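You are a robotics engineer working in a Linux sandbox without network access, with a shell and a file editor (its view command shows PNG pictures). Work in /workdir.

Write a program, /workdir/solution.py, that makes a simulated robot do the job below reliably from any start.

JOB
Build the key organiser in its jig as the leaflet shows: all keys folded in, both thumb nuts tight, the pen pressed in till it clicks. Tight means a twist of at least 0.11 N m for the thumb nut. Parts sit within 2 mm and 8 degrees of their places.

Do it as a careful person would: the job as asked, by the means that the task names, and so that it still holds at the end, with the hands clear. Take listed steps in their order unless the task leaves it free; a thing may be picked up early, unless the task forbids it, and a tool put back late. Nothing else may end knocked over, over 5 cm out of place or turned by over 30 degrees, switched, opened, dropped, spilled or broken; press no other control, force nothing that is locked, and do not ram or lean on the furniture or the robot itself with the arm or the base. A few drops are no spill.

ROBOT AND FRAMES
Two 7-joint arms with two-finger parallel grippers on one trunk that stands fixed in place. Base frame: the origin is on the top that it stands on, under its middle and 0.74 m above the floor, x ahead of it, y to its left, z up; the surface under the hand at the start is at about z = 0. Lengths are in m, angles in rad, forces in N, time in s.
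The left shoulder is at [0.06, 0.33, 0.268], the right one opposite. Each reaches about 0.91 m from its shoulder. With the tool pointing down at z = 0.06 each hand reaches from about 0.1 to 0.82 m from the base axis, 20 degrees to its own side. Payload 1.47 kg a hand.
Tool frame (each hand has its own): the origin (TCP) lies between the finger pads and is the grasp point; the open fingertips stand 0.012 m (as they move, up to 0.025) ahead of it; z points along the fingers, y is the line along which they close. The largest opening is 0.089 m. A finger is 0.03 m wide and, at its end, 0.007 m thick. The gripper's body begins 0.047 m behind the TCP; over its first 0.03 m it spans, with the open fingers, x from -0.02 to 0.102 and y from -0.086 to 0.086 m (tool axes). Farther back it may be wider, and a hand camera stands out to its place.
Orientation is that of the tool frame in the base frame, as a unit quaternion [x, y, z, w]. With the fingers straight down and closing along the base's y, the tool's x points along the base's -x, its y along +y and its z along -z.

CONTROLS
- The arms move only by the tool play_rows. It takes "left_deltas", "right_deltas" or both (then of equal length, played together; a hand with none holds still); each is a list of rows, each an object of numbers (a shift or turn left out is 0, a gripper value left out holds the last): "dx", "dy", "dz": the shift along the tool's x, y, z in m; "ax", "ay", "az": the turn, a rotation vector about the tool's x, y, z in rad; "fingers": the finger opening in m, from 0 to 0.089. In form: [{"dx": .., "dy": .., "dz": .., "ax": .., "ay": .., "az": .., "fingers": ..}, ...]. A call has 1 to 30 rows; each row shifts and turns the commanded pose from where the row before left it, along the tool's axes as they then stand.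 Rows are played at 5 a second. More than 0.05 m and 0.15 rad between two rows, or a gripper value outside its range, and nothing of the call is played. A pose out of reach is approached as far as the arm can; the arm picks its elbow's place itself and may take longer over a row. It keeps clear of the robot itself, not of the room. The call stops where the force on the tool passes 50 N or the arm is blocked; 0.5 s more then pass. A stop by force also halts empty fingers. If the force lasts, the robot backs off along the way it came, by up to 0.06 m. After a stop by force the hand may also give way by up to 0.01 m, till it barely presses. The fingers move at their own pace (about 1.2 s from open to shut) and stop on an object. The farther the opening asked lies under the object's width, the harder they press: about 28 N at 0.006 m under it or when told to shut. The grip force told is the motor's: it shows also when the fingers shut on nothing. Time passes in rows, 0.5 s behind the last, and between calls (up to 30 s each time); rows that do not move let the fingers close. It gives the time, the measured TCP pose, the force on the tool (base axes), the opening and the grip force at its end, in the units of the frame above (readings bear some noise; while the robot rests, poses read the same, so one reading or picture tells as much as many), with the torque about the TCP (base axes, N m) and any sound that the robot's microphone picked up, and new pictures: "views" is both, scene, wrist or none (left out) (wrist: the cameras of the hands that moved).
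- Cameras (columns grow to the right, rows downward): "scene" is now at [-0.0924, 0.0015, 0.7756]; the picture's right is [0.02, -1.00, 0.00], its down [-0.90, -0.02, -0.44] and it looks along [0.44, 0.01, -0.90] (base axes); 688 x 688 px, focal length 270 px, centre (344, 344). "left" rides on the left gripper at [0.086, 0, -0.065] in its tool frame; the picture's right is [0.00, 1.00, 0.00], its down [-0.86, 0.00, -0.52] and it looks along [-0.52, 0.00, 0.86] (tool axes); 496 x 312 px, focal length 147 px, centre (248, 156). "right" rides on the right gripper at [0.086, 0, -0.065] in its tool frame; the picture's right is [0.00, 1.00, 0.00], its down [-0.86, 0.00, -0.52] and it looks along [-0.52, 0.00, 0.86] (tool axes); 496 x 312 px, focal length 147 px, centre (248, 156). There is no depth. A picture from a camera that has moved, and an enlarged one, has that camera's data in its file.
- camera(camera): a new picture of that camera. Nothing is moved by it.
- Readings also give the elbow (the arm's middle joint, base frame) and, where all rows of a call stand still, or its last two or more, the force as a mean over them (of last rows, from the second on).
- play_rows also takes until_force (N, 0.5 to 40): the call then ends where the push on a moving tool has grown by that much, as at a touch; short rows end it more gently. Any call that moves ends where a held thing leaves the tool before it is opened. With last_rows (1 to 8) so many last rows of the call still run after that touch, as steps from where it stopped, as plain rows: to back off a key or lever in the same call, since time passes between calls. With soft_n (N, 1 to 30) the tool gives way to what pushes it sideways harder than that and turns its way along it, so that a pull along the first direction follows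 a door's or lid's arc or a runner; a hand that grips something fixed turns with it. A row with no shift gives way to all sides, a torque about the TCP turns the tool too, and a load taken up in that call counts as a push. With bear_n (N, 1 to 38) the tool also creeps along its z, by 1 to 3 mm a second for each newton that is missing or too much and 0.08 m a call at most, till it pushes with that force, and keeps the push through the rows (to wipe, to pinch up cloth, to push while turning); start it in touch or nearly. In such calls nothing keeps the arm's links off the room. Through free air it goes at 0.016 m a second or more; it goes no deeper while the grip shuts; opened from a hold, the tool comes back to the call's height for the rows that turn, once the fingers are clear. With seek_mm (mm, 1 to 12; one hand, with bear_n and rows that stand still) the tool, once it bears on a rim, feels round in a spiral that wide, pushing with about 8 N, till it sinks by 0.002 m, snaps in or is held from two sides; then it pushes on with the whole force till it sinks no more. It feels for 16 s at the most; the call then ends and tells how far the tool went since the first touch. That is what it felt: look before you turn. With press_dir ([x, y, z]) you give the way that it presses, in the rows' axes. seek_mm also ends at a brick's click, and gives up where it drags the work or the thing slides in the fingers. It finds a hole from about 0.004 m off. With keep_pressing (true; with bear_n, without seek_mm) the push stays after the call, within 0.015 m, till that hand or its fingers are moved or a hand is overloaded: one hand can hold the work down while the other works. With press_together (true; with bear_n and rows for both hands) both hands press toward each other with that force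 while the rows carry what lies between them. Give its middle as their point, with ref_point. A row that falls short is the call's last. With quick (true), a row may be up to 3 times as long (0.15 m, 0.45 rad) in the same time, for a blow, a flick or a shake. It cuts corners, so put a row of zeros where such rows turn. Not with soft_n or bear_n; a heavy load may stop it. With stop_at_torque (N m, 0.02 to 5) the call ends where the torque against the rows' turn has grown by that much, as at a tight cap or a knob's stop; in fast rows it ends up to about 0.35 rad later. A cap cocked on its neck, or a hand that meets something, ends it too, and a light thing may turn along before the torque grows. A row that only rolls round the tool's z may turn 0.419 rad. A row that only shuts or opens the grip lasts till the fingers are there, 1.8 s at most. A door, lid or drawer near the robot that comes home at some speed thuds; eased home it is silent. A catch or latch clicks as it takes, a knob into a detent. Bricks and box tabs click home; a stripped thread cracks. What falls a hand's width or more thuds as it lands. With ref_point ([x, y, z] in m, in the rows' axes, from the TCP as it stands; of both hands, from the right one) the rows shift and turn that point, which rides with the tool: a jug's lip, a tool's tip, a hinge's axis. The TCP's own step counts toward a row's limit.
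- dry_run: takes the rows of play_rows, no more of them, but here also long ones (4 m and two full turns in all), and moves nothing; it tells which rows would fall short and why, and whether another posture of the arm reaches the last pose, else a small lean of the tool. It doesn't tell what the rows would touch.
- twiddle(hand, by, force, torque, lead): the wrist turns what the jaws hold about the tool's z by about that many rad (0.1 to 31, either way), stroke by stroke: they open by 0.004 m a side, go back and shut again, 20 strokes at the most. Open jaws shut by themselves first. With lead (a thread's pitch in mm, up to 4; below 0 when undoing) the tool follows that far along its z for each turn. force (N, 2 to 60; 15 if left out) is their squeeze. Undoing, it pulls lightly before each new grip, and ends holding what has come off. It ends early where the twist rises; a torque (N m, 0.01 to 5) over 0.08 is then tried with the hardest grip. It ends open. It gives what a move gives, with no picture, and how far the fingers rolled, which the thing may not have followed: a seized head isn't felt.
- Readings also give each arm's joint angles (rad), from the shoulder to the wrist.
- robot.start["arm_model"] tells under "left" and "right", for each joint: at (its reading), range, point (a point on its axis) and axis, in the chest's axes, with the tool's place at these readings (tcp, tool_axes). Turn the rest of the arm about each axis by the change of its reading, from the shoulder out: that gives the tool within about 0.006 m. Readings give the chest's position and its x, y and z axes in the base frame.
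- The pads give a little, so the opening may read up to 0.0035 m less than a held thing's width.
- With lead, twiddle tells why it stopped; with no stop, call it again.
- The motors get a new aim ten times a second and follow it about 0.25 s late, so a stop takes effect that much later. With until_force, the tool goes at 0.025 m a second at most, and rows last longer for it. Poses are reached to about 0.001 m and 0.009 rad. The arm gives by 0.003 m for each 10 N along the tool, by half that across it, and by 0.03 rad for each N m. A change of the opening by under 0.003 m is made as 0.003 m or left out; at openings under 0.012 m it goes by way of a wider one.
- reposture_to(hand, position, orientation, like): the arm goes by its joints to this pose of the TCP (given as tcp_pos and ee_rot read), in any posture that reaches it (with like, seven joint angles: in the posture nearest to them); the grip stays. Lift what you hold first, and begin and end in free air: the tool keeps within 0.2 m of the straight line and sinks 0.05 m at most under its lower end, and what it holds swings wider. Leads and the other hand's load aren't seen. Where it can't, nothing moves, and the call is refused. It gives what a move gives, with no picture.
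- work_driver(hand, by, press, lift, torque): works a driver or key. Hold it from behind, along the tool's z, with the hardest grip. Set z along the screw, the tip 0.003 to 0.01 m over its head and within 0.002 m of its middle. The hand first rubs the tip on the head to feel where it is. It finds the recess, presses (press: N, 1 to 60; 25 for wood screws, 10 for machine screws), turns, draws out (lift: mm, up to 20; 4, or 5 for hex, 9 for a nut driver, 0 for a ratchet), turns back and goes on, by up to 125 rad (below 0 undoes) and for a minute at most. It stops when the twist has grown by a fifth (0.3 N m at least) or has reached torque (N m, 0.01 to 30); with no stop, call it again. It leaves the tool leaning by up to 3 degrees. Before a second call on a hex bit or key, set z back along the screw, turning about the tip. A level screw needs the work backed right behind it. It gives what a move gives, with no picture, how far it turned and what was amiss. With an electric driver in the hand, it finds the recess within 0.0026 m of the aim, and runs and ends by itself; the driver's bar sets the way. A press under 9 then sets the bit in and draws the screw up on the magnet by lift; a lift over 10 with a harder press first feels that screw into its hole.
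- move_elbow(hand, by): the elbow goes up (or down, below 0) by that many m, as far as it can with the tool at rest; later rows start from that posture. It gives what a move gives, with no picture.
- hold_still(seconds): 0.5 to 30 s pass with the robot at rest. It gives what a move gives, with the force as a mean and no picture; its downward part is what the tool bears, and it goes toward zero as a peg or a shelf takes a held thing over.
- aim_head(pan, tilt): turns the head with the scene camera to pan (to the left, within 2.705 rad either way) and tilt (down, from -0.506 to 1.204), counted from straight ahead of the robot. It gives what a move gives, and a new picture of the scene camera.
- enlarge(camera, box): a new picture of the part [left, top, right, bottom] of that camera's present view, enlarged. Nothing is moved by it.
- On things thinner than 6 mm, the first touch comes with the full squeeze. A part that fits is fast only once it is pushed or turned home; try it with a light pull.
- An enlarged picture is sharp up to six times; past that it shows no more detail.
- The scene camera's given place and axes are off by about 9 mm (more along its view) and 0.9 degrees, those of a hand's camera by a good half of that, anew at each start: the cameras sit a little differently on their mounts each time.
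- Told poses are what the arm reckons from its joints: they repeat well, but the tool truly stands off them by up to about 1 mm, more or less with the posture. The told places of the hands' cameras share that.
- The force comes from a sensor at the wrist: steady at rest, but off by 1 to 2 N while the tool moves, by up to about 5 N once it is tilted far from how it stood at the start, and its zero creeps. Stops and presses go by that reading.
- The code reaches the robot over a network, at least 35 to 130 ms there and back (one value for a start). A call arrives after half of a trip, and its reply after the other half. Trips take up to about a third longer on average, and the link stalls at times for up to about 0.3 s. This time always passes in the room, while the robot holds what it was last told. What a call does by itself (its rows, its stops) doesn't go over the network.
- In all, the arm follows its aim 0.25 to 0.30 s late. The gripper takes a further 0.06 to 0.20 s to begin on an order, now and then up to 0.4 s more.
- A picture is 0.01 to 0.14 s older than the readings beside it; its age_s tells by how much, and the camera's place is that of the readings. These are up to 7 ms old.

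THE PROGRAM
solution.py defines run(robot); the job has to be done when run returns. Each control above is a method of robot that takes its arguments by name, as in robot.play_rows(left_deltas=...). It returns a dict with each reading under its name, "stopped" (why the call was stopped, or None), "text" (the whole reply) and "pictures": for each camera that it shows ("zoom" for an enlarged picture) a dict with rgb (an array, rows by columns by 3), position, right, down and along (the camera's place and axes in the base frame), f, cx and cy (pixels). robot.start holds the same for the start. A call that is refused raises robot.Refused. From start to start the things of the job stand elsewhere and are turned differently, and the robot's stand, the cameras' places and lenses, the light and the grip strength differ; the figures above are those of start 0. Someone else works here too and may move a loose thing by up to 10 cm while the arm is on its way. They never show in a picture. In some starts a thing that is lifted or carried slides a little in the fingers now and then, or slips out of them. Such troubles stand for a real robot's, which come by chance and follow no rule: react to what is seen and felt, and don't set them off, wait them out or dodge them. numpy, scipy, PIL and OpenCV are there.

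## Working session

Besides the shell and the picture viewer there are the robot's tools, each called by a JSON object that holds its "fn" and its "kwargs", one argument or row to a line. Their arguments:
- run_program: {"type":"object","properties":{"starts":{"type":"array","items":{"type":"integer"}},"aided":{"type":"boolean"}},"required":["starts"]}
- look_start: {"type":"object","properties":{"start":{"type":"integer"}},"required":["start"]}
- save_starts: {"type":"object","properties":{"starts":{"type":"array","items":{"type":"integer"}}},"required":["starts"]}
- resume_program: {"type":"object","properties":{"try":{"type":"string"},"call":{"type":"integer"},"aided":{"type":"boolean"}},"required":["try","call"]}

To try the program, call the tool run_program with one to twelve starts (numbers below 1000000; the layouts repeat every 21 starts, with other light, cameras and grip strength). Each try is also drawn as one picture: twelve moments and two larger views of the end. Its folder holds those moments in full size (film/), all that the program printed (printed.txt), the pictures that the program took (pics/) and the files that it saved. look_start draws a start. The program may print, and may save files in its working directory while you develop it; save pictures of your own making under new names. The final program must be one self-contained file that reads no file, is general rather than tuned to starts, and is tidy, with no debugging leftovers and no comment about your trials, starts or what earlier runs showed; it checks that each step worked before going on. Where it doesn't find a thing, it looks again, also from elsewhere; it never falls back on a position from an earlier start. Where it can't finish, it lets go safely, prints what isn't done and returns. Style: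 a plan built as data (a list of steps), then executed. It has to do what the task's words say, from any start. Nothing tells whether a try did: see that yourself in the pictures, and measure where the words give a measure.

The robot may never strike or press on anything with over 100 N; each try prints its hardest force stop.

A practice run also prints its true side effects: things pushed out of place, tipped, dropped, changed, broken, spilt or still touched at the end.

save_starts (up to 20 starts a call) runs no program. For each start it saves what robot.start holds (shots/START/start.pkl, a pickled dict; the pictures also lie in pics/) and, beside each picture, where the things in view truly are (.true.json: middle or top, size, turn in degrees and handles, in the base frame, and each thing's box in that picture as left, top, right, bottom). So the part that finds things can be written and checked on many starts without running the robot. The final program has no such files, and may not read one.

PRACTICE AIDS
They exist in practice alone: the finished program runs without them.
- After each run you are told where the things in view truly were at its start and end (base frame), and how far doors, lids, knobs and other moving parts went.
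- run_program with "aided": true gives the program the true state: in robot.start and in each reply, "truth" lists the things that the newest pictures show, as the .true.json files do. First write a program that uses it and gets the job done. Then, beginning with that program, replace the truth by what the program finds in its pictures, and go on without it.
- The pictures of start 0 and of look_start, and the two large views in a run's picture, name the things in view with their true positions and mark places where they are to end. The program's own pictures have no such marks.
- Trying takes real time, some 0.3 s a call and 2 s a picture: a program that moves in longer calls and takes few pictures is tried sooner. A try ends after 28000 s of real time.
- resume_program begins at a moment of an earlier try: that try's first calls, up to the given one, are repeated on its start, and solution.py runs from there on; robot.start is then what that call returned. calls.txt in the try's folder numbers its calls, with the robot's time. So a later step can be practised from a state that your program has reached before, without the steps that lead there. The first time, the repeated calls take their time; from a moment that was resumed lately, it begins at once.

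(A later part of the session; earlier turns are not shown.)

{"fn": "run_program", "kwargs": {
  "starts": [1,4,8,11,13,20],
  "aided": true
}}

```text
start 1: the program ran to its end; ended at 1123 s after 667 calls; force stops 0; side effects: none; picture: runs/046_start1/film.png
truly, at the start (base frame, m): key jig middle [0.39, -0.212, 0.009], turned -97.0 degrees; post scale middle [0.354, 0.142, 0.023], turned 146.0 degrees; brass door key middle [0.325, 0.081, 0.017], turned -101.0 degrees; brass door key middle [0.28, 0.09, 0.017], turned -101.0 degrees; steel door key middle [0.32, -0.423, 0.017], turned -88.0 degrees; steel door key middle [0.275, -0.424, 0.017], turned -88.0 degrees; liner plate middle [0.368, 0.044, 0.017], turned -101.0 degrees; spacer ring middle [0.31, 0.007, 0.018], turned -101.0 degrees; spacer ring middle [0.266, 0.015, 0.018], turned -101.0 degrees; pen scale middle [0.42, -0.448, 0.02], turned -88.0 degrees; thumb nut middle [0.254, -0.372, 0.014], turned -93.0 degrees; mini pen middle [0.254, -0.555, 0.003], turned 0.0 degrees; key organiser leaflet middle [0.586, -0.209, 0.133], turned -91.0 degrees; key organiser parts board middle [0.349, 0.048, 0.009], turned -101.0 degrees
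truly, at the end (base frame, m): key jig middle [0.39, -0.212, 0.009], turned -97.0 degrees; post scale middle [0.39, -0.212, 0.029], turned 83.0 degrees; brass door key middle [0.386, -0.242, 0.021], turned 83.0 degrees; brass door key middle [0.394, -0.18, 0.021], turned -96.0 degrees; steel door key middle [0.32, -0.423, 0.017], turned -88.0 degrees; steel door key middle [0.275, -0.424, 0.017], turned -88.0 degrees; liner plate middle [0.458, -0.123, 0.001], turned -106.0 degrees; spacer ring middle [0.357, 0.06, 0.017], turned -30.0 degrees; pen scale middle [0.42, -0.448, 0.02], turned -88.0 degrees; thumb nut middle [0.321, -0.513, 0.014], turned -64.0 degrees; thumb nut middle [0.254, -0.372, 0.014], turned -93.0 degrees; mini pen middle [0.254, -0.555, 0.003], turned 0.0 degrees; key organiser leaflet middle [0.586, -0.209, 0.133], turned -91.0 degrees; key organiser parts board middle [0.35, -0.45, 0.008], turned -88.0 degrees; key organiser parts board middle [0.361, 0.07, 0.009], turned -60.0 degrees
END NOT DONE: press the pen in till it clicks

start 4: the program ran to its end; ended at 1820 s after 1007 calls; force stops 0; side effects: none; picture: runs/046_start4/film.png
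truly, at the start (base frame, m): key jig middle [0.283, 0.108, 0.009], turned -19.0 degrees; post scale middle [0.416, 0.357, 0.027], turned 178.0 degrees; brass door key middle [0.28, 0.358, 0.017], turned -90.0 degrees; brass door key middle [0.235, 0.358, 0.017], turned -90.0 degrees; steel door key middle [0.28, -0.182, 0.017], turned -90.0 degrees; steel door key middle [0.235, -0.182, 0.017], turned -90.0 degrees; liner plate middle [0.33, 0.33, 0.017], turned -90.0 degrees; spacer ring middle [0.28, 0.282, 0.018], turned -90.0 degrees; spacer ring middle [0.235, 0.282, 0.018], turned -90.0 degrees; pen scale middle [0.38, -0.21, 0.02], turned -90.0 degrees; thumb nut middle [0.267, -0.294, 0.014], turned -37.0 degrees; thumb nut middle [0.197, -0.24, 0.008], turned -16.0 degrees; mini pen middle [0.425, -0.22, 0.003], turned 85.0 degrees; key organiser leaflet middle [0.541, 0.088, 0.133], turned -91.0 degrees; key organiser parts board middle [0.31, -0.21, 0.008], turned -90.0 degrees; key organiser parts board middle [0.31, 0.33, 0.009], turned -90.0 degrees
truly, at the end (base frame, m): key jig middle [0.283, 0.108, 0.009], turned -19.0 degrees; post scale middle [0.283, 0.109, 0.029], turned 161.0 degrees; brass door key middle [0.254, 0.119, 0.021], turned -17.0 degrees; brass door key middle [0.312, 0.099, 0.021], turned 161.0 degrees; steel door key middle [0.253, 0.119, 0.025], turned -19.0 degrees; steel door key middle [0.313, 0.099, 0.025], turned 160.0 degrees; liner plate middle [0.283, 0.109, 0.023], turned 161.0 degrees; spacer ring middle [0.327, 0.093, 0.028], turned -74.0 degrees; spacer ring middle [0.238, 0.124, 0.028], turned -77.0 degrees; pen scale middle [0.283, 0.108, 0.034], turned -20.0 degrees; thumb nut middle [0.327, 0.093, 0.044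], turned -101.0 degrees; thumb nut middle [0.238, 0.124, 0.044], turned 42.0 degrees; mini pen middle [0.285, 0.108, 0.04], turned 160.0 degrees; key organiser leaflet middle [0.541, 0.088, 0.133], turned -91.0 degrees; key organiser parts board middle [0.308, 0.33, 0.009], turned -89.0 degrees; key organiser parts board middle [0.309, -0.21, 0.008], turned -90.0 degrees
END  #1004 bore 30 {} [285.5 109.6  70.4] [ -5.6 -11.7  29.9] None

start 8: the program ran to its end; ended at 1138 s after 572 calls; force stops 0; side effects: none; picture: runs/046_start8/film.png
truly, at the start (base frame, m): key jig middle [0.28, 0.082, 0.009], turned 172.0 degrees; post scale middle [0.268, 0.346, 0.028], turned 10.0 degrees; brass door key middle [0.33, 0.308, 0.017], turned -90.0 degrees; brass door key middle [0.286, 0.306, 0.017], turned -90.0 degrees; steel door key middle [0.313, -0.209, 0.017], turned -121.0 degrees; steel door key middle [0.274, -0.186, 0.017], turned -121.0 degrees; liner plate middle [0.38, 0.28, 0.017], turned -90.0 degrees; spacer ring middle [0.33, 0.232, 0.018], turned -90.0 degrees; spacer ring middle [0.285, 0.232, 0.018], turned -90.0 degrees; pen scale middle [0.384, -0.285, 0.02], turned -121.0 degrees; thumb nut middle [0.299, -0.313, 0.014], turned 55.0 degrees; thumb nut middle [0.388, -0.167, 0.01], turned 145.0 degrees; mini pen middle [0.342, -0.258, 0.015], turned -121.0 degrees; key organiser parts board middle [0.36, 0.28, 0.009], turned -90.0 degrees; key organiser leaflet middle [0.577, -0.04, 0.133], turned -91.0 degrees; key organiser parts board middle [0.324, -0.249, 0.008], turned -121.0 degrees
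truly, at the end (base frame, m): key jig middle [0.28, 0.082, 0.009], turned 171.0 degrees; post scale middle [0.28, 0.083, 0.029], turned 171.0 degrees; brass door key middle [0.311, 0.078, 0.021], turned 172.0 degrees; liner plate middle [0.281, 0.083, 0.023], turned 172.0 degrees; spacer ring middle [0.327, 0.076, 0.028], turned -98.0 degrees; pen scale middle [0.28, 0.083, 0.034], turned -9.0 degrees; thumb nut middle [0.326, 0.076, 0.044], turned -34.0 degrees; thumb nut middle [0.233, 0.09, 0.044], turned 141.0 degrees; mini pen middle [0.278, 0.083, 0.04], turned -9.0 degrees; key organiser parts board middle [0.36, 0.28, 0.009], turned -90.0 degrees; key organiser leaflet middle [0.577, -0.04, 0.133], turned -91.0 degrees; key organiser parts board middle [0.324, -0.249, 0.008], turned -121.0 degrees
END  #569 bore 24 {} [280.6  83.   70.1] [-3.6 -7.5 20.9] None

start 11: the program ran to its end; ended at 1933 s after 1051 calls; force stops 0; side effects: none; picture: runs/046_start11/film.png
truly, at the start (base frame, m): key jig middle [0.289, 0.09, 0.009], turned 57.0 degrees; post scale middle [0.193, 0.282, 0.032], turned -128.0 degrees; brass door key middle [0.23, 0.308, 0.017], turned -91.0 degrees; brass door key middle [0.185, 0.307, 0.021], turned -90.0 degrees; steel door key middle [0.222, -0.23, 0.017], turned -94.0 degrees; steel door key middle [0.177, -0.227, 0.017], turned -94.0 degrees; liner plate middle [0.28, 0.28, 0.017], turned -90.0 degrees; spacer ring middle [0.23, 0.232, 0.018], turned -90.0 degrees; spacer ring middle [0.185, 0.232, 0.018], turned -90.0 degrees; pen scale middle [0.32, -0.265, 0.02], turned -94.0 degrees; thumb nut middle [0.197, -0.174, 0.014], turned 48.0 degrees; thumb nut middle [0.256, -0.354, 0.008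], turned 102.0 degrees; mini pen middle [0.281, -0.168, 0.008], turned 90.0 degrees; key organiser leaflet middle [0.495, 0.079, 0.133], turned -86.0 degrees; key organiser parts board middle [0.26, 0.28, 0.009], turned -90.0 degrees; key organiser parts board middle [0.25, -0.26, 0.008], turned -94.0 degrees
truly, at the end (base frame, m): key jig middle [0.289, 0.09, 0.009], turned 57.0 degrees; post scale middle [0.289, 0.09, 0.029], turned 57.0 degrees; liner plate middle [0.289, 0.091, 0.023], turned -123.0 degrees; pen scale middle [0.289, 0.09, 0.034], turned -123.0 degrees; thumb nut middle [0.314, 0.129, 0.044], turned 61.0 degrees; thumb nut middle [0.263, 0.05, 0.044], turned 149.0 degrees; mini pen middle [0.288, 0.089, 0.04], turned 57.0 degrees; key organiser leaflet middle [0.495, 0.079, 0.133], turned -86.0 degrees; key organiser parts board middle [0.26, 0.284, 0.009], turned -72.0 degrees; key organiser parts board middle [0.251, -0.259, 0.008], turned -94.0 degrees
END  #1047 bore 24 {'seek_mm': 3} [289.2  90.   63.9] [-0.6  0.4  1. ] err [ 1.61  1.16 -1.71] t0 y57.0

start 13: the program ran to its end; ended at 165 s after 103 calls; force stops 0; side effects: keykit lower is still touched; picture: runs/046_start13/film.png
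truly, at the start (base frame, m): key jig middle [0.292, 0.113, 0.009], turned 7.0 degrees; post scale middle [0.2, 0.261, 0.024], turned -1.0 degrees; brass door key middle [0.28, 0.358, 0.017], turned -90.0 degrees; brass door key middle [0.235, 0.358, 0.017], turned -90.0 degrees; steel door key middle [0.271, -0.195, 0.017], turned -93.0 degrees; steel door key middle [0.226, -0.193, 0.017], turned -93.0 degrees; liner plate middle [0.33, 0.33, 0.017], turned -90.0 degrees; spacer ring middle [0.28, 0.282, 0.018], turned -90.0 degrees; spacer ring middle [0.235, 0.283, 0.018], turned -90.0 degrees; pen scale middle [0.369, -0.227, 0.02], turned -93.0 degrees; thumb nut middle [0.244, -0.129, 0.01], turned 158.0 degrees; thumb nut middle [0.222, -0.269, 0.014], turned -93.0 degrees; mini pen middle [0.276, -0.283, 0.011], turned 46.0 degrees; key organiser parts board middle [0.31, 0.33, 0.009], turned -90.0 degrees; key organiser leaflet middle [0.545, 0.079, 0.133], turned -89.0 degrees; key organiser parts board middle [0.3, -0.224, 0.008], turned -93.0 degrees
truly, at the end (base frame, m): key jig middle [0.292, 0.113, 0.009], turned 7.0 degrees; post scale middle [0.277, 0.143, 0.041], turned -134.0 degrees; brass door key middle [0.28, 0.358, 0.017], turned -90.0 degrees; brass door key middle [0.235, 0.358, 0.017], turned -90.0 degrees; steel door key middle [0.271, -0.195, 0.017], turned -93.0 degrees; steel door key middle [0.226, -0.193, 0.017], turned -93.0 degrees; liner plate middle [0.33, 0.33, 0.017], turned -90.0 degrees; spacer ring middle [0.28, 0.282, 0.018], turned -90.0 degrees; pen scale middle [0.369, -0.227, 0.02], turned -93.0 degrees; thumb nut middle [0.244, -0.129, 0.01], turned 158.0 degrees; thumb nut middle [0.222, -0.269, 0.014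], turned -93.0 degrees; mini pen middle [0.276, -0.283, 0.011], turned 46.0 degrees; key organiser parts board middle [0.31, 0.33, 0.009], turned -90.0 degrees; key organiser leaflet middle [0.545, 0.079, 0.133], turned -89.0 degrees; key organiser parts board middle [0.3, -0.224, 0.008], turned -93.0 degrees
END NOT DONE: press the pen in till it clicks

start 20: the program ran to its end; ended at 1304 s after 681 calls; force stops 0; side effects: none; picture: runs/046_start20/film.png
truly, at the start (base frame, m): key jig middle [0.224, -0.12, 0.009], turned 101.0 degrees; post scale middle [0.335, 0.319, 0.024], turned 44.0 degrees; brass door key middle [0.275, 0.268, 0.017], turned -95.0 degrees; brass door key middle [0.231, 0.274, 0.017], turned -97.0 degrees; steel door key middle [0.28, -0.282, 0.017], turned -90.0 degrees; steel door key middle [0.235, -0.282, 0.017], turned -90.0 degrees; liner plate middle [0.322, 0.235, 0.023], turned -97.0 degrees; spacer ring middle [0.266, 0.193, 0.018], turned -97.0 degrees; spacer ring middle [0.222, 0.199, 0.018], turned -97.0 degrees; pen scale middle [0.38, -0.31, 0.02], turned -90.0 degrees; thumb nut middle [0.319, -0.217, 0.008], turned -149.0 degrees; thumb nut middle [0.257, -0.402, 0.01], turned 154.0 degrees; mini pen middle [0.364, -0.417, 0.003], turned -173.0 degrees; key organiser leaflet middle [0.554, -0.018, 0.133], turned -91.0 degrees; key organiser parts board middle [0.31, -0.31, 0.008], turned -90.0 degrees; key organiser parts board middle [0.302, 0.237, 0.009], turned -97.0 degrees
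truly, at the end (base frame, m): key jig middle [0.224, -0.12, 0.009], turned 101.0 degrees; post scale middle [0.223, -0.12, 0.029], turned -79.0 degrees; brass door key middle [0.229, -0.15, 0.021], turned 102.0 degrees; steel door key middle [0.23, -0.149, 0.025], turned 101.0 degrees; liner plate middle [0.224, -0.119, 0.023], turned -78.0 degrees; pen scale middle [0.224, -0.119, 0.034], turned 101.0 degrees; thumb nut middle [0.214, -0.074, 0.044], turned 146.0 degrees; thumb nut middle [0.233, -0.166, 0.044], turned 162.0 degrees; mini pen middle [0.224, -0.12, 0.04], turned 101.0 degrees; key organiser parts board middle [0.31, -0.31, 0.008], turned -90.0 degrees; key organiser leaflet middle [0.554, -0.018, 0.133], turned -91.0 degrees; key organiser parts board middle [0.302, 0.237, 0.009], turned -97.0 degrees
END  #677 bore 24 {'seek_mm': 3} [ 224.  -120.2   64.3] [-0.3 -0.2  0.5] err [ 0.13 -0.75 -0.72] t0 y101.0
```

```bash
cd /workdir; cat runs/046_start13/log.txt | cut -c1-200 | head -50; echo; cat runs/046_start1/log.txt | cut -c1-180 | grep -v " jig True\| lies \| seated "
```

```text
 #16 fixtures ['jig 0.99 [291, 112, 9] t0', 'parts b 1.06 [308, 332, 4] t0', 'parts b 1.64 [298, -225, 4] t0', 'leaflet 0.94 [546, 80, 133] t0']
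 #32 stock ['liner 2.53 [330, 330, 17] t0', 'spacer  2.48 [280, 282, 19] t0', 'spacer  2.46 [235, 283, 19] t0', 'post sc 2.37 [200, 261, 24] t7', 'brass k 1.93 [280, 357, 18] t0', 'brass k 1.88 [235, 
 #32 stock ['pen sca 2.64 [369, -227, 20] t0', 'steel k 2.56 [271, -195, 19] t0', 'steel k 2.53 [226, -193, 19] t0', 'thumb n 2.40 [222, -269, 14] t0', 'pen 2.18 [276, -282, 12] t90', 'thumb n 2.03 [2
STEP 0
 #35 over right fit cost 0.7 w26 lean7  [ 1.38  0.58  0.01  1.65 -0.17  0.9   1.51]
 #44 confirm right post sc 2.93 [200, 261, 25] t8 179 err [-0.18  0.37  0.63] t7 y-1.0
 #48 closed gap 25.9 bite 2.5 grip-plan [ 1.06 -0.06 -0.62]
 #52 INJECT drop post scale
the post scale slipped out of the fingers
 #63 stock ['post sc 2.39 [211, 233, 22] t43']
 #66 over left fit cost 2.1 w5 lean43  [ 0.95 -0.07  0.04  2.54 -0.4   1.35  1.21]
 #75 confirm left post sc 2.74 [211, 234, 21] t40 0 err [-0.08 -0.48  0.71] t40 y0.0
 #79 closed gap 4.3 bite 10.5 grip-plan [ 0.25 -0.03 -0.73]
 #88 held [ 0.25 -0.15  1.38  1.29  1.57 -0.04] 0.37 gap 4.3 err [-0.9   4.    1.03] t1 y12.0
 #88 jig True [ 1.53  1.29  0.69 -0.05 -0.07 -0.06] z0.7 sup 0.85
 #90 lowered to 4.7 of 4.6 F [ 0.5  0.7 -0.2] off [0.41 0.07] t=133.2 err [-0.44  3.49  0.75] t1 y12.0
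the post scale caught on the pocket's rim
 #98 held [ 0.   -0.14 -0.54 -0.92 -0.7   0.35] 0.38 gap 4.3 err [ 2.01 -9.12  1.59] t1 y-162.0
 #98 jig True [-0.19 -0.28 -0.44  0.11 -0.04 -0.01] z0.3 sup 0.77
 #100 lowered to 5.6 of 4.6 F [0.4 0.7 1. ] off [ 0.53 -0.8 ] t=144.6 err [  2.39 -11.67   0.25] t1 y-159.0
  #101 play_rows says ['the left tool went since the first touch: [-0.0007, -0.0004, -0.001]']
 #101 bore 6 {'seek_mm': 2} [244.9 106.1  55.6] [ 0.7 -1.3  4.4] err [ 13.54 -27.76  -0.14] t0 y-134.0
the post scale caught on the pocket's rim
the place is out of reach
the place is out of reach
the place is out of reach
the place is out of reach
the place is out of reach
the place is out of reach
the place is out of reach
the place is out of reach
the place is out of reach
the place is out of reach
the place is out of reach
the place is out of reach
NOT DONE: lay the post scale in the jig's pocket
NOT DONE: put a brass key on its post
NOT DONE: put a brass key on its post
NOT DONE: have both brass keys folded in
NOT DONE: put the liner on the posts
NOT DONE: put a steel key on its post
NOT DONE: put a steel key on its post
NOT DONE: put a spacer ring on its post
NOT DONE: put a spacer ring on its post
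NOT DONE: have both steel keys folded in
NOT DONE: put the pen scale on the posts, slot up
NOT DONE: screw a thumb nut on tight
NOT DONE: screw a thumb nut on tight
NOT DONE: press the pen in till it clicks
rss 387 calls 103 cpu 72 time 165.1

 #16 fixtures ['jig 1.23 [389, -213, 9] t0', 'parts b 1.56 [347, 47, 4] t0', 'parts b 1.15 [349, -451, 4] t0', 'leaflet 0.76 [586, -209, 132] t0']
 #32 stock ['liner 2.53 [369, 45, 17] t0', 'spacer  2.50 [311, 7, 19] t0', 'spacer  2.47 [266, 15, 18] t0', 'brass k 2.44 [281, 90, 19] t0', 'brass k 2.40 [325, 81, 19] t0', 'post 
 #32 stock ['pen sca 2.60 [419, -448, 19] t0', 'steel k 2.51 [318, -423, 19] t0', 'steel k 2.48 [273, -424, 19] t0', 'pen 2.33 [254, -555, 3] t90', 'thumb n 2.16 [320, -512, 14] t0
STEP 0
 #35 over right fit cost 0.8 w26 lean13  [ 1.04  0.62  0.01  1.52 -0.08  1.21  1.69]
 #44 confirm right post sc 2.92 [354, 142, 23] t13 146 err [-0.49 -0.3  -0.39] t13 y146.0
 #48 closed gap 26.0 bite 2.5 grip-plan [ 0.17 -0.04 -0.48]
 #52 INJECT drop post scale
the post scale slipped out of the fingers
 #62 stock ['spacer  2.50 [310, 6, 19] t0', 'brass k 2.46 [280, 88, 19] t0', 'spacer  2.42 [266, 14, 19] t0', 'liner 2.32 [374, 45, 18] t0', 'post sc 2.25 [350, 105, 33] t19']
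 #65 over right fit cost 0.8 w26 lean19  [ 1.02  0.62  0.    1.5  -0.07  1.34 -1.32]
 #74 confirm right post sc 2.97 [350, 106, 33] t19 137 err [ 0.05 -1.31 -0.05] t19 y137.0
 #78 closed gap 26.0 bite 2.5 grip-plan [ 0.28 -0.03 -0.14]
 #89 held [ 0.12 -0.02  0.03 -0.06  0.44  0.09] 0.66 gap 26.0 err [-0.86 -1.06 -0.4 ] t0 y83.0
 #91 lowered to 3.1 of 4.6 F [0.  0.1 0.4] off [ 0.11 -0.32] t=148.4 err [-0.73 -0.49 -0.61] t0 y83.0
STEP 1
 #98 over right fit cost 0.1 w22 lean0  [ 1.05  0.25  0.05  2.15 -0.02  0.74 -0.28]
 #104 confirm right brass k 2.71 [280, 88, 17] t0 -101 err [-0.08 -2.35 -0.24] t0 y-101.0
 #108 closed gap 22.0 bite 5.1 grip-plan [-0.38 -0.03  0.28]
 #115 held [-0.13 -0.01  0.   -0.13 -0.06 -0.21] 0.72 gap 22.0 err [-1.41 -1.52 -0.36] t0 y-97.0
 #117 lowered to 23.0 of 25.2 F [-0.2  0.2  0. ] off [-0.28  0.33] t=175.8 err [-0.74 -1.82 -0.45] t1 y-97.0
  #118 play_rows stopped: stopped in row 2 (right hand): it sank and bears again, or is held from two sides; the commanded pose is now t
  #118 play_rows says ['the right tool went since the first touch: [-0.0016, 0.0002, 0.0002]']
 #118 bore 6 {'seek_mm': 3} [ 393.7 -164.9   45.2] [ 0.7 -0.2  0.7] err [-0.83 -1.85 -0.19] t0 y-96.0
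STEP 2
 #132 stock ['liner 2.51 [374, 45, 18] t0', 'spacer  2.50 [310, 6, 19] t0', 'spacer  2.50 [266, 14, 19] t0', 'brass k 2.33 [312, 97, 15] t35']
 #134 over right fit cost 2.9 w55 lean35 floor [ 1.3   0.33  0.03  2.07 -0.76  1.   -0.81]
 #141 confirm right brass k 2.87 [314, 96, 13] t30 -118 err [ 1.16 -1.69 -0.06] t30 y-118.0
 #144 over right lay cost 7.3 w52 lean0 floor [ 0.94  0.26  0.07  2.13 -0.03  0.75 -1.33]
 #151 confirm right brass k 2.91 [313, 97, 14] t32 -117 err [-0.34 -1.15  0.93] t30 y-118.0
 #155 closed gap 39.6 bite 2.5 grip-plan [ 0.43 -0.04  2.14]
  #157 play_rows stopped: stopped in row 2 (right hand): the held thing left the tool; the commanded pose is now the measured one
the brass key slipped out of the fingers
 #167 stock []
 #175 stock ['liner 2.57 [409, 82, 17] t17', 'spacer  2.41 [317, 69, 16] t44', 'brass k 2.21 [290, 90, 10] t0', 'spacer  1.66 [367, 103, 17] t82']
 #177 over right fit cost 1.1 w22 lean0 floor [ 1.06  0.25  0.04  2.15 -0.01  0.74 -1.1 ]
 #184 confirm right brass k 2.76 [291, 90, 9] t0 -53 err [ 0.6  -0.94  0.42] t0 y-53.0
 #188 closed gap 22.0 bite 2.0 grip-plan [-0.66  0.01  1.19]
 #195 held [ 0.4   0.14  0.11 -0.45  0.53 -0.29] 0.77 gap 22.0 err [-0.68  0.09  0.52] t0 y84.0
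 #197 lowered to 0.4 of 25.2 F [-0.4  0.5  0.8] off [-0.29 -0.06] t=329.8 err [-1.33 -0.62  0.8 ] t1 y83.0
STEP 3
STEP 4
 #212 over right fit cost 1.5 w26 lean25 floor [ 0.67  0.49  0.04  1.77  0.49  1.03 -1.38]
 #221 confirm right liner 3.16 [409, 82, 16] t13 104 err [-0.31 -1.15  0.24] t13 y-76.0
 #225 closed gap 26.0 bite 4.3 grip-plan [-0.58 -0.01  0.89]
 #229 INJECT drop liner
the liner slipped out of the fingers
 #238 stock ['spacer  2.36 [317, 69, 16] t44', 'liner 2.34 [398, 110, 15] t26', 'spacer  1.64 [367, 104, 16] t80']
 #240 over right lay cost 7.5 w43 lean0  [ 0.85  0.35  0.    2.   -0.01  0.79 -0.19]
 #253 confirm right liner 3.05 [398, 110, 14] t24 113 err [-0.2  -1.03 -0.04] t24 y-67.0
 #255 over right lay cost 7.0 w53 lean0  [ 0.83  0.43  0.01  1.88 -0.01  0.83  0.85]
 #262 confirm right liner 3.01 [398, 110, 14] t24 113 err [-0.33 -0.84 -0.23] t24 y-67.0
the fingers did not close on the liner as they should
 #279 stock ['liner 2.47 [384, 116, 10] t0', 'spacer  2.35 [357, 59, 18] t90', 'spacer  1.75 [317, 67, 8] t47']
 #281 over right fit cost 1.5 w26 lean0 floor [ 0.88  0.4   0.01  1.93 -0.01  0.81 -1.22]
 #290 confirm right liner 2.85 [384, 116, 9] t0 122 err [ 0.17 -1.36  0.02] t0 y-58.0
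 #292 over right fit cost 2.7 w26 lean15 floor [ 0.84  0.39  0.04  1.96  0.34  0.73 -1.49]
 #300 confirm right liner 3.10 [384, 116, 9] t0 122 err [ 0.04 -1.26 -0.19] t0 y-58.0
 #304 closed gap 26.0 bite 1.3 grip-plan [0.9  0.04 1.63]
  #307 reposture_to stopped: stopped (right hand): the held thing left the tool; the commanded pose is now the measured one
the liner slipped out of the fingers
 #315 stock ['liner 2.46 [457, -124, 2] t0']
the liner cannot be taken: the place is out of reach
 #323 stock ['liner 2.50 [458, -124, 2] t0']
 #326 over left lay cost 8.0 w65 lean0 floor [ 0.87  0.62  0.04  1.58 -0.03  0.95 -1.96]
 #333 confirm left liner 2.48 [459, -122, 1] t0 74 err [0.61 0.53 0.05] t180 y-106.0
the liner cannot be taken: the place is out of reach
 #342 stock ['liner 2.49 [458, -124, 2] t0']
the liner cannot be taken: the place is out of reach
 #351 stock []
 #361 stock ['spacer  2.41 [316, 68, 16] t44', 'spacer  2.16 [357, 58, 18] t90', 'liner 1.83 [454, -102, 26] t14']
 #364 over left lay cost 7.1 w67 lean22  [ 0.99  0.51  0.    1.77 -0.5   0.91  1.83]
the liner is not where it was seen
 #382 stock []
 #391 stock ['spacer  2.38 [315, 68, 15] t43', 'spacer  2.18 [357, 58, 17] t90', 'liner 1.87 [455, -106, 21] t12']
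 #394 over left lay cost 6.9 w67 lean22  [ 0.97  0.52  0.02  1.75 -0.51  0.92 -1.3 ]
the liner is not where it was seen
 #411 stock []
 #420 stock ['spacer  2.38 [316, 68, 16] t44', 'spacer  2.15 [357, 59, 17] t90']
 #428 stock []
 #436 stock ['spacer  2.28 [316, 68, 16] t44', 'spacer  1.66 [366, 102, 16] t73']
 #445 stock []
 #454 stock []
 #462 stock []
  #468 reposture_to refused: it found no way there; nothing moved
 #472 stock []
 #481 stock ['liner 1.41 [425, -217, 31] t90']
 #483 over right lay cost 8.9 w3 lean0  [ 0.38  0.02  0.07  2.42 -0.01  0.7   2.03]
the liner is not where it was seen
 #501 stock []
 #509 stock ['liner 2.56 [453, -112, 12] t7', 'spacer  2.34 [316, 68, 16] t44', 'spacer  1.60 [366, 102, 17] t86']
 #511 over right lay cost 7.8 w62 lean40  [ 0.74  0.01 -0.24  2.53 -2.1   0.18  2.29]
 #518 confirm right liner 3.16 [458, -124, 1] t0 73 err [ 0.32 -0.65 -0.11] t180 y-106.0
the liner cannot be taken: the place is out of reach
 #529 stock []
 #539 stock ['spacer  2.42 [316, 68, 16] t44', 'spacer  2.22 [357, 59, 18] t90', 'liner 1.96 [456, -112, 15] t9']
the liner cannot be taken: the place is out of reach
 #548 stock []
 #557 stock ['spacer  2.45 [316, 68, 15] t43', 'spacer  2.37 [357, 58, 17] t90']
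 #567 stock []
 #577 stock ['spacer  2.44 [316, 68, 15] t43', 'spacer  1.36 [364, 99, 18] t54']
 #586 stock []
 #595 stock []
 #603 stock []
 #612 stock []
 #621 stock []
 #630 stock []
 #639 stock []
 #647 stock []
no liner is to be seen
 #655 stock ['spacer  2.41 [316, 68, 16] t44', 'liner 2.40 [458, -124, 1] t0', 'spacer  2.19 [357, 58, 17] t90']
the liner cannot be taken: the place is out of reach
 #665 stock ['liner 2.36 [458, -123, 1] t0']
the liner cannot be taken: the place is out of reach
NOT DONE: put the liner on the posts
NOT DONE: put a steel key on its post
NOT DONE: put a steel key on its post
NOT DONE: put a spacer ring on its post
NOT DONE: put a spacer ring on its post
NOT DONE: have both steel keys folded in
NOT DONE: put the pen scale on the posts, slot up
NOT DONE: screw a thumb nut on tight
NOT DONE: screw a thumb nut on tight
NOT DONE: press the pen in till it clicks
rss 541 calls 667 cpu 399 time 1122.5
```

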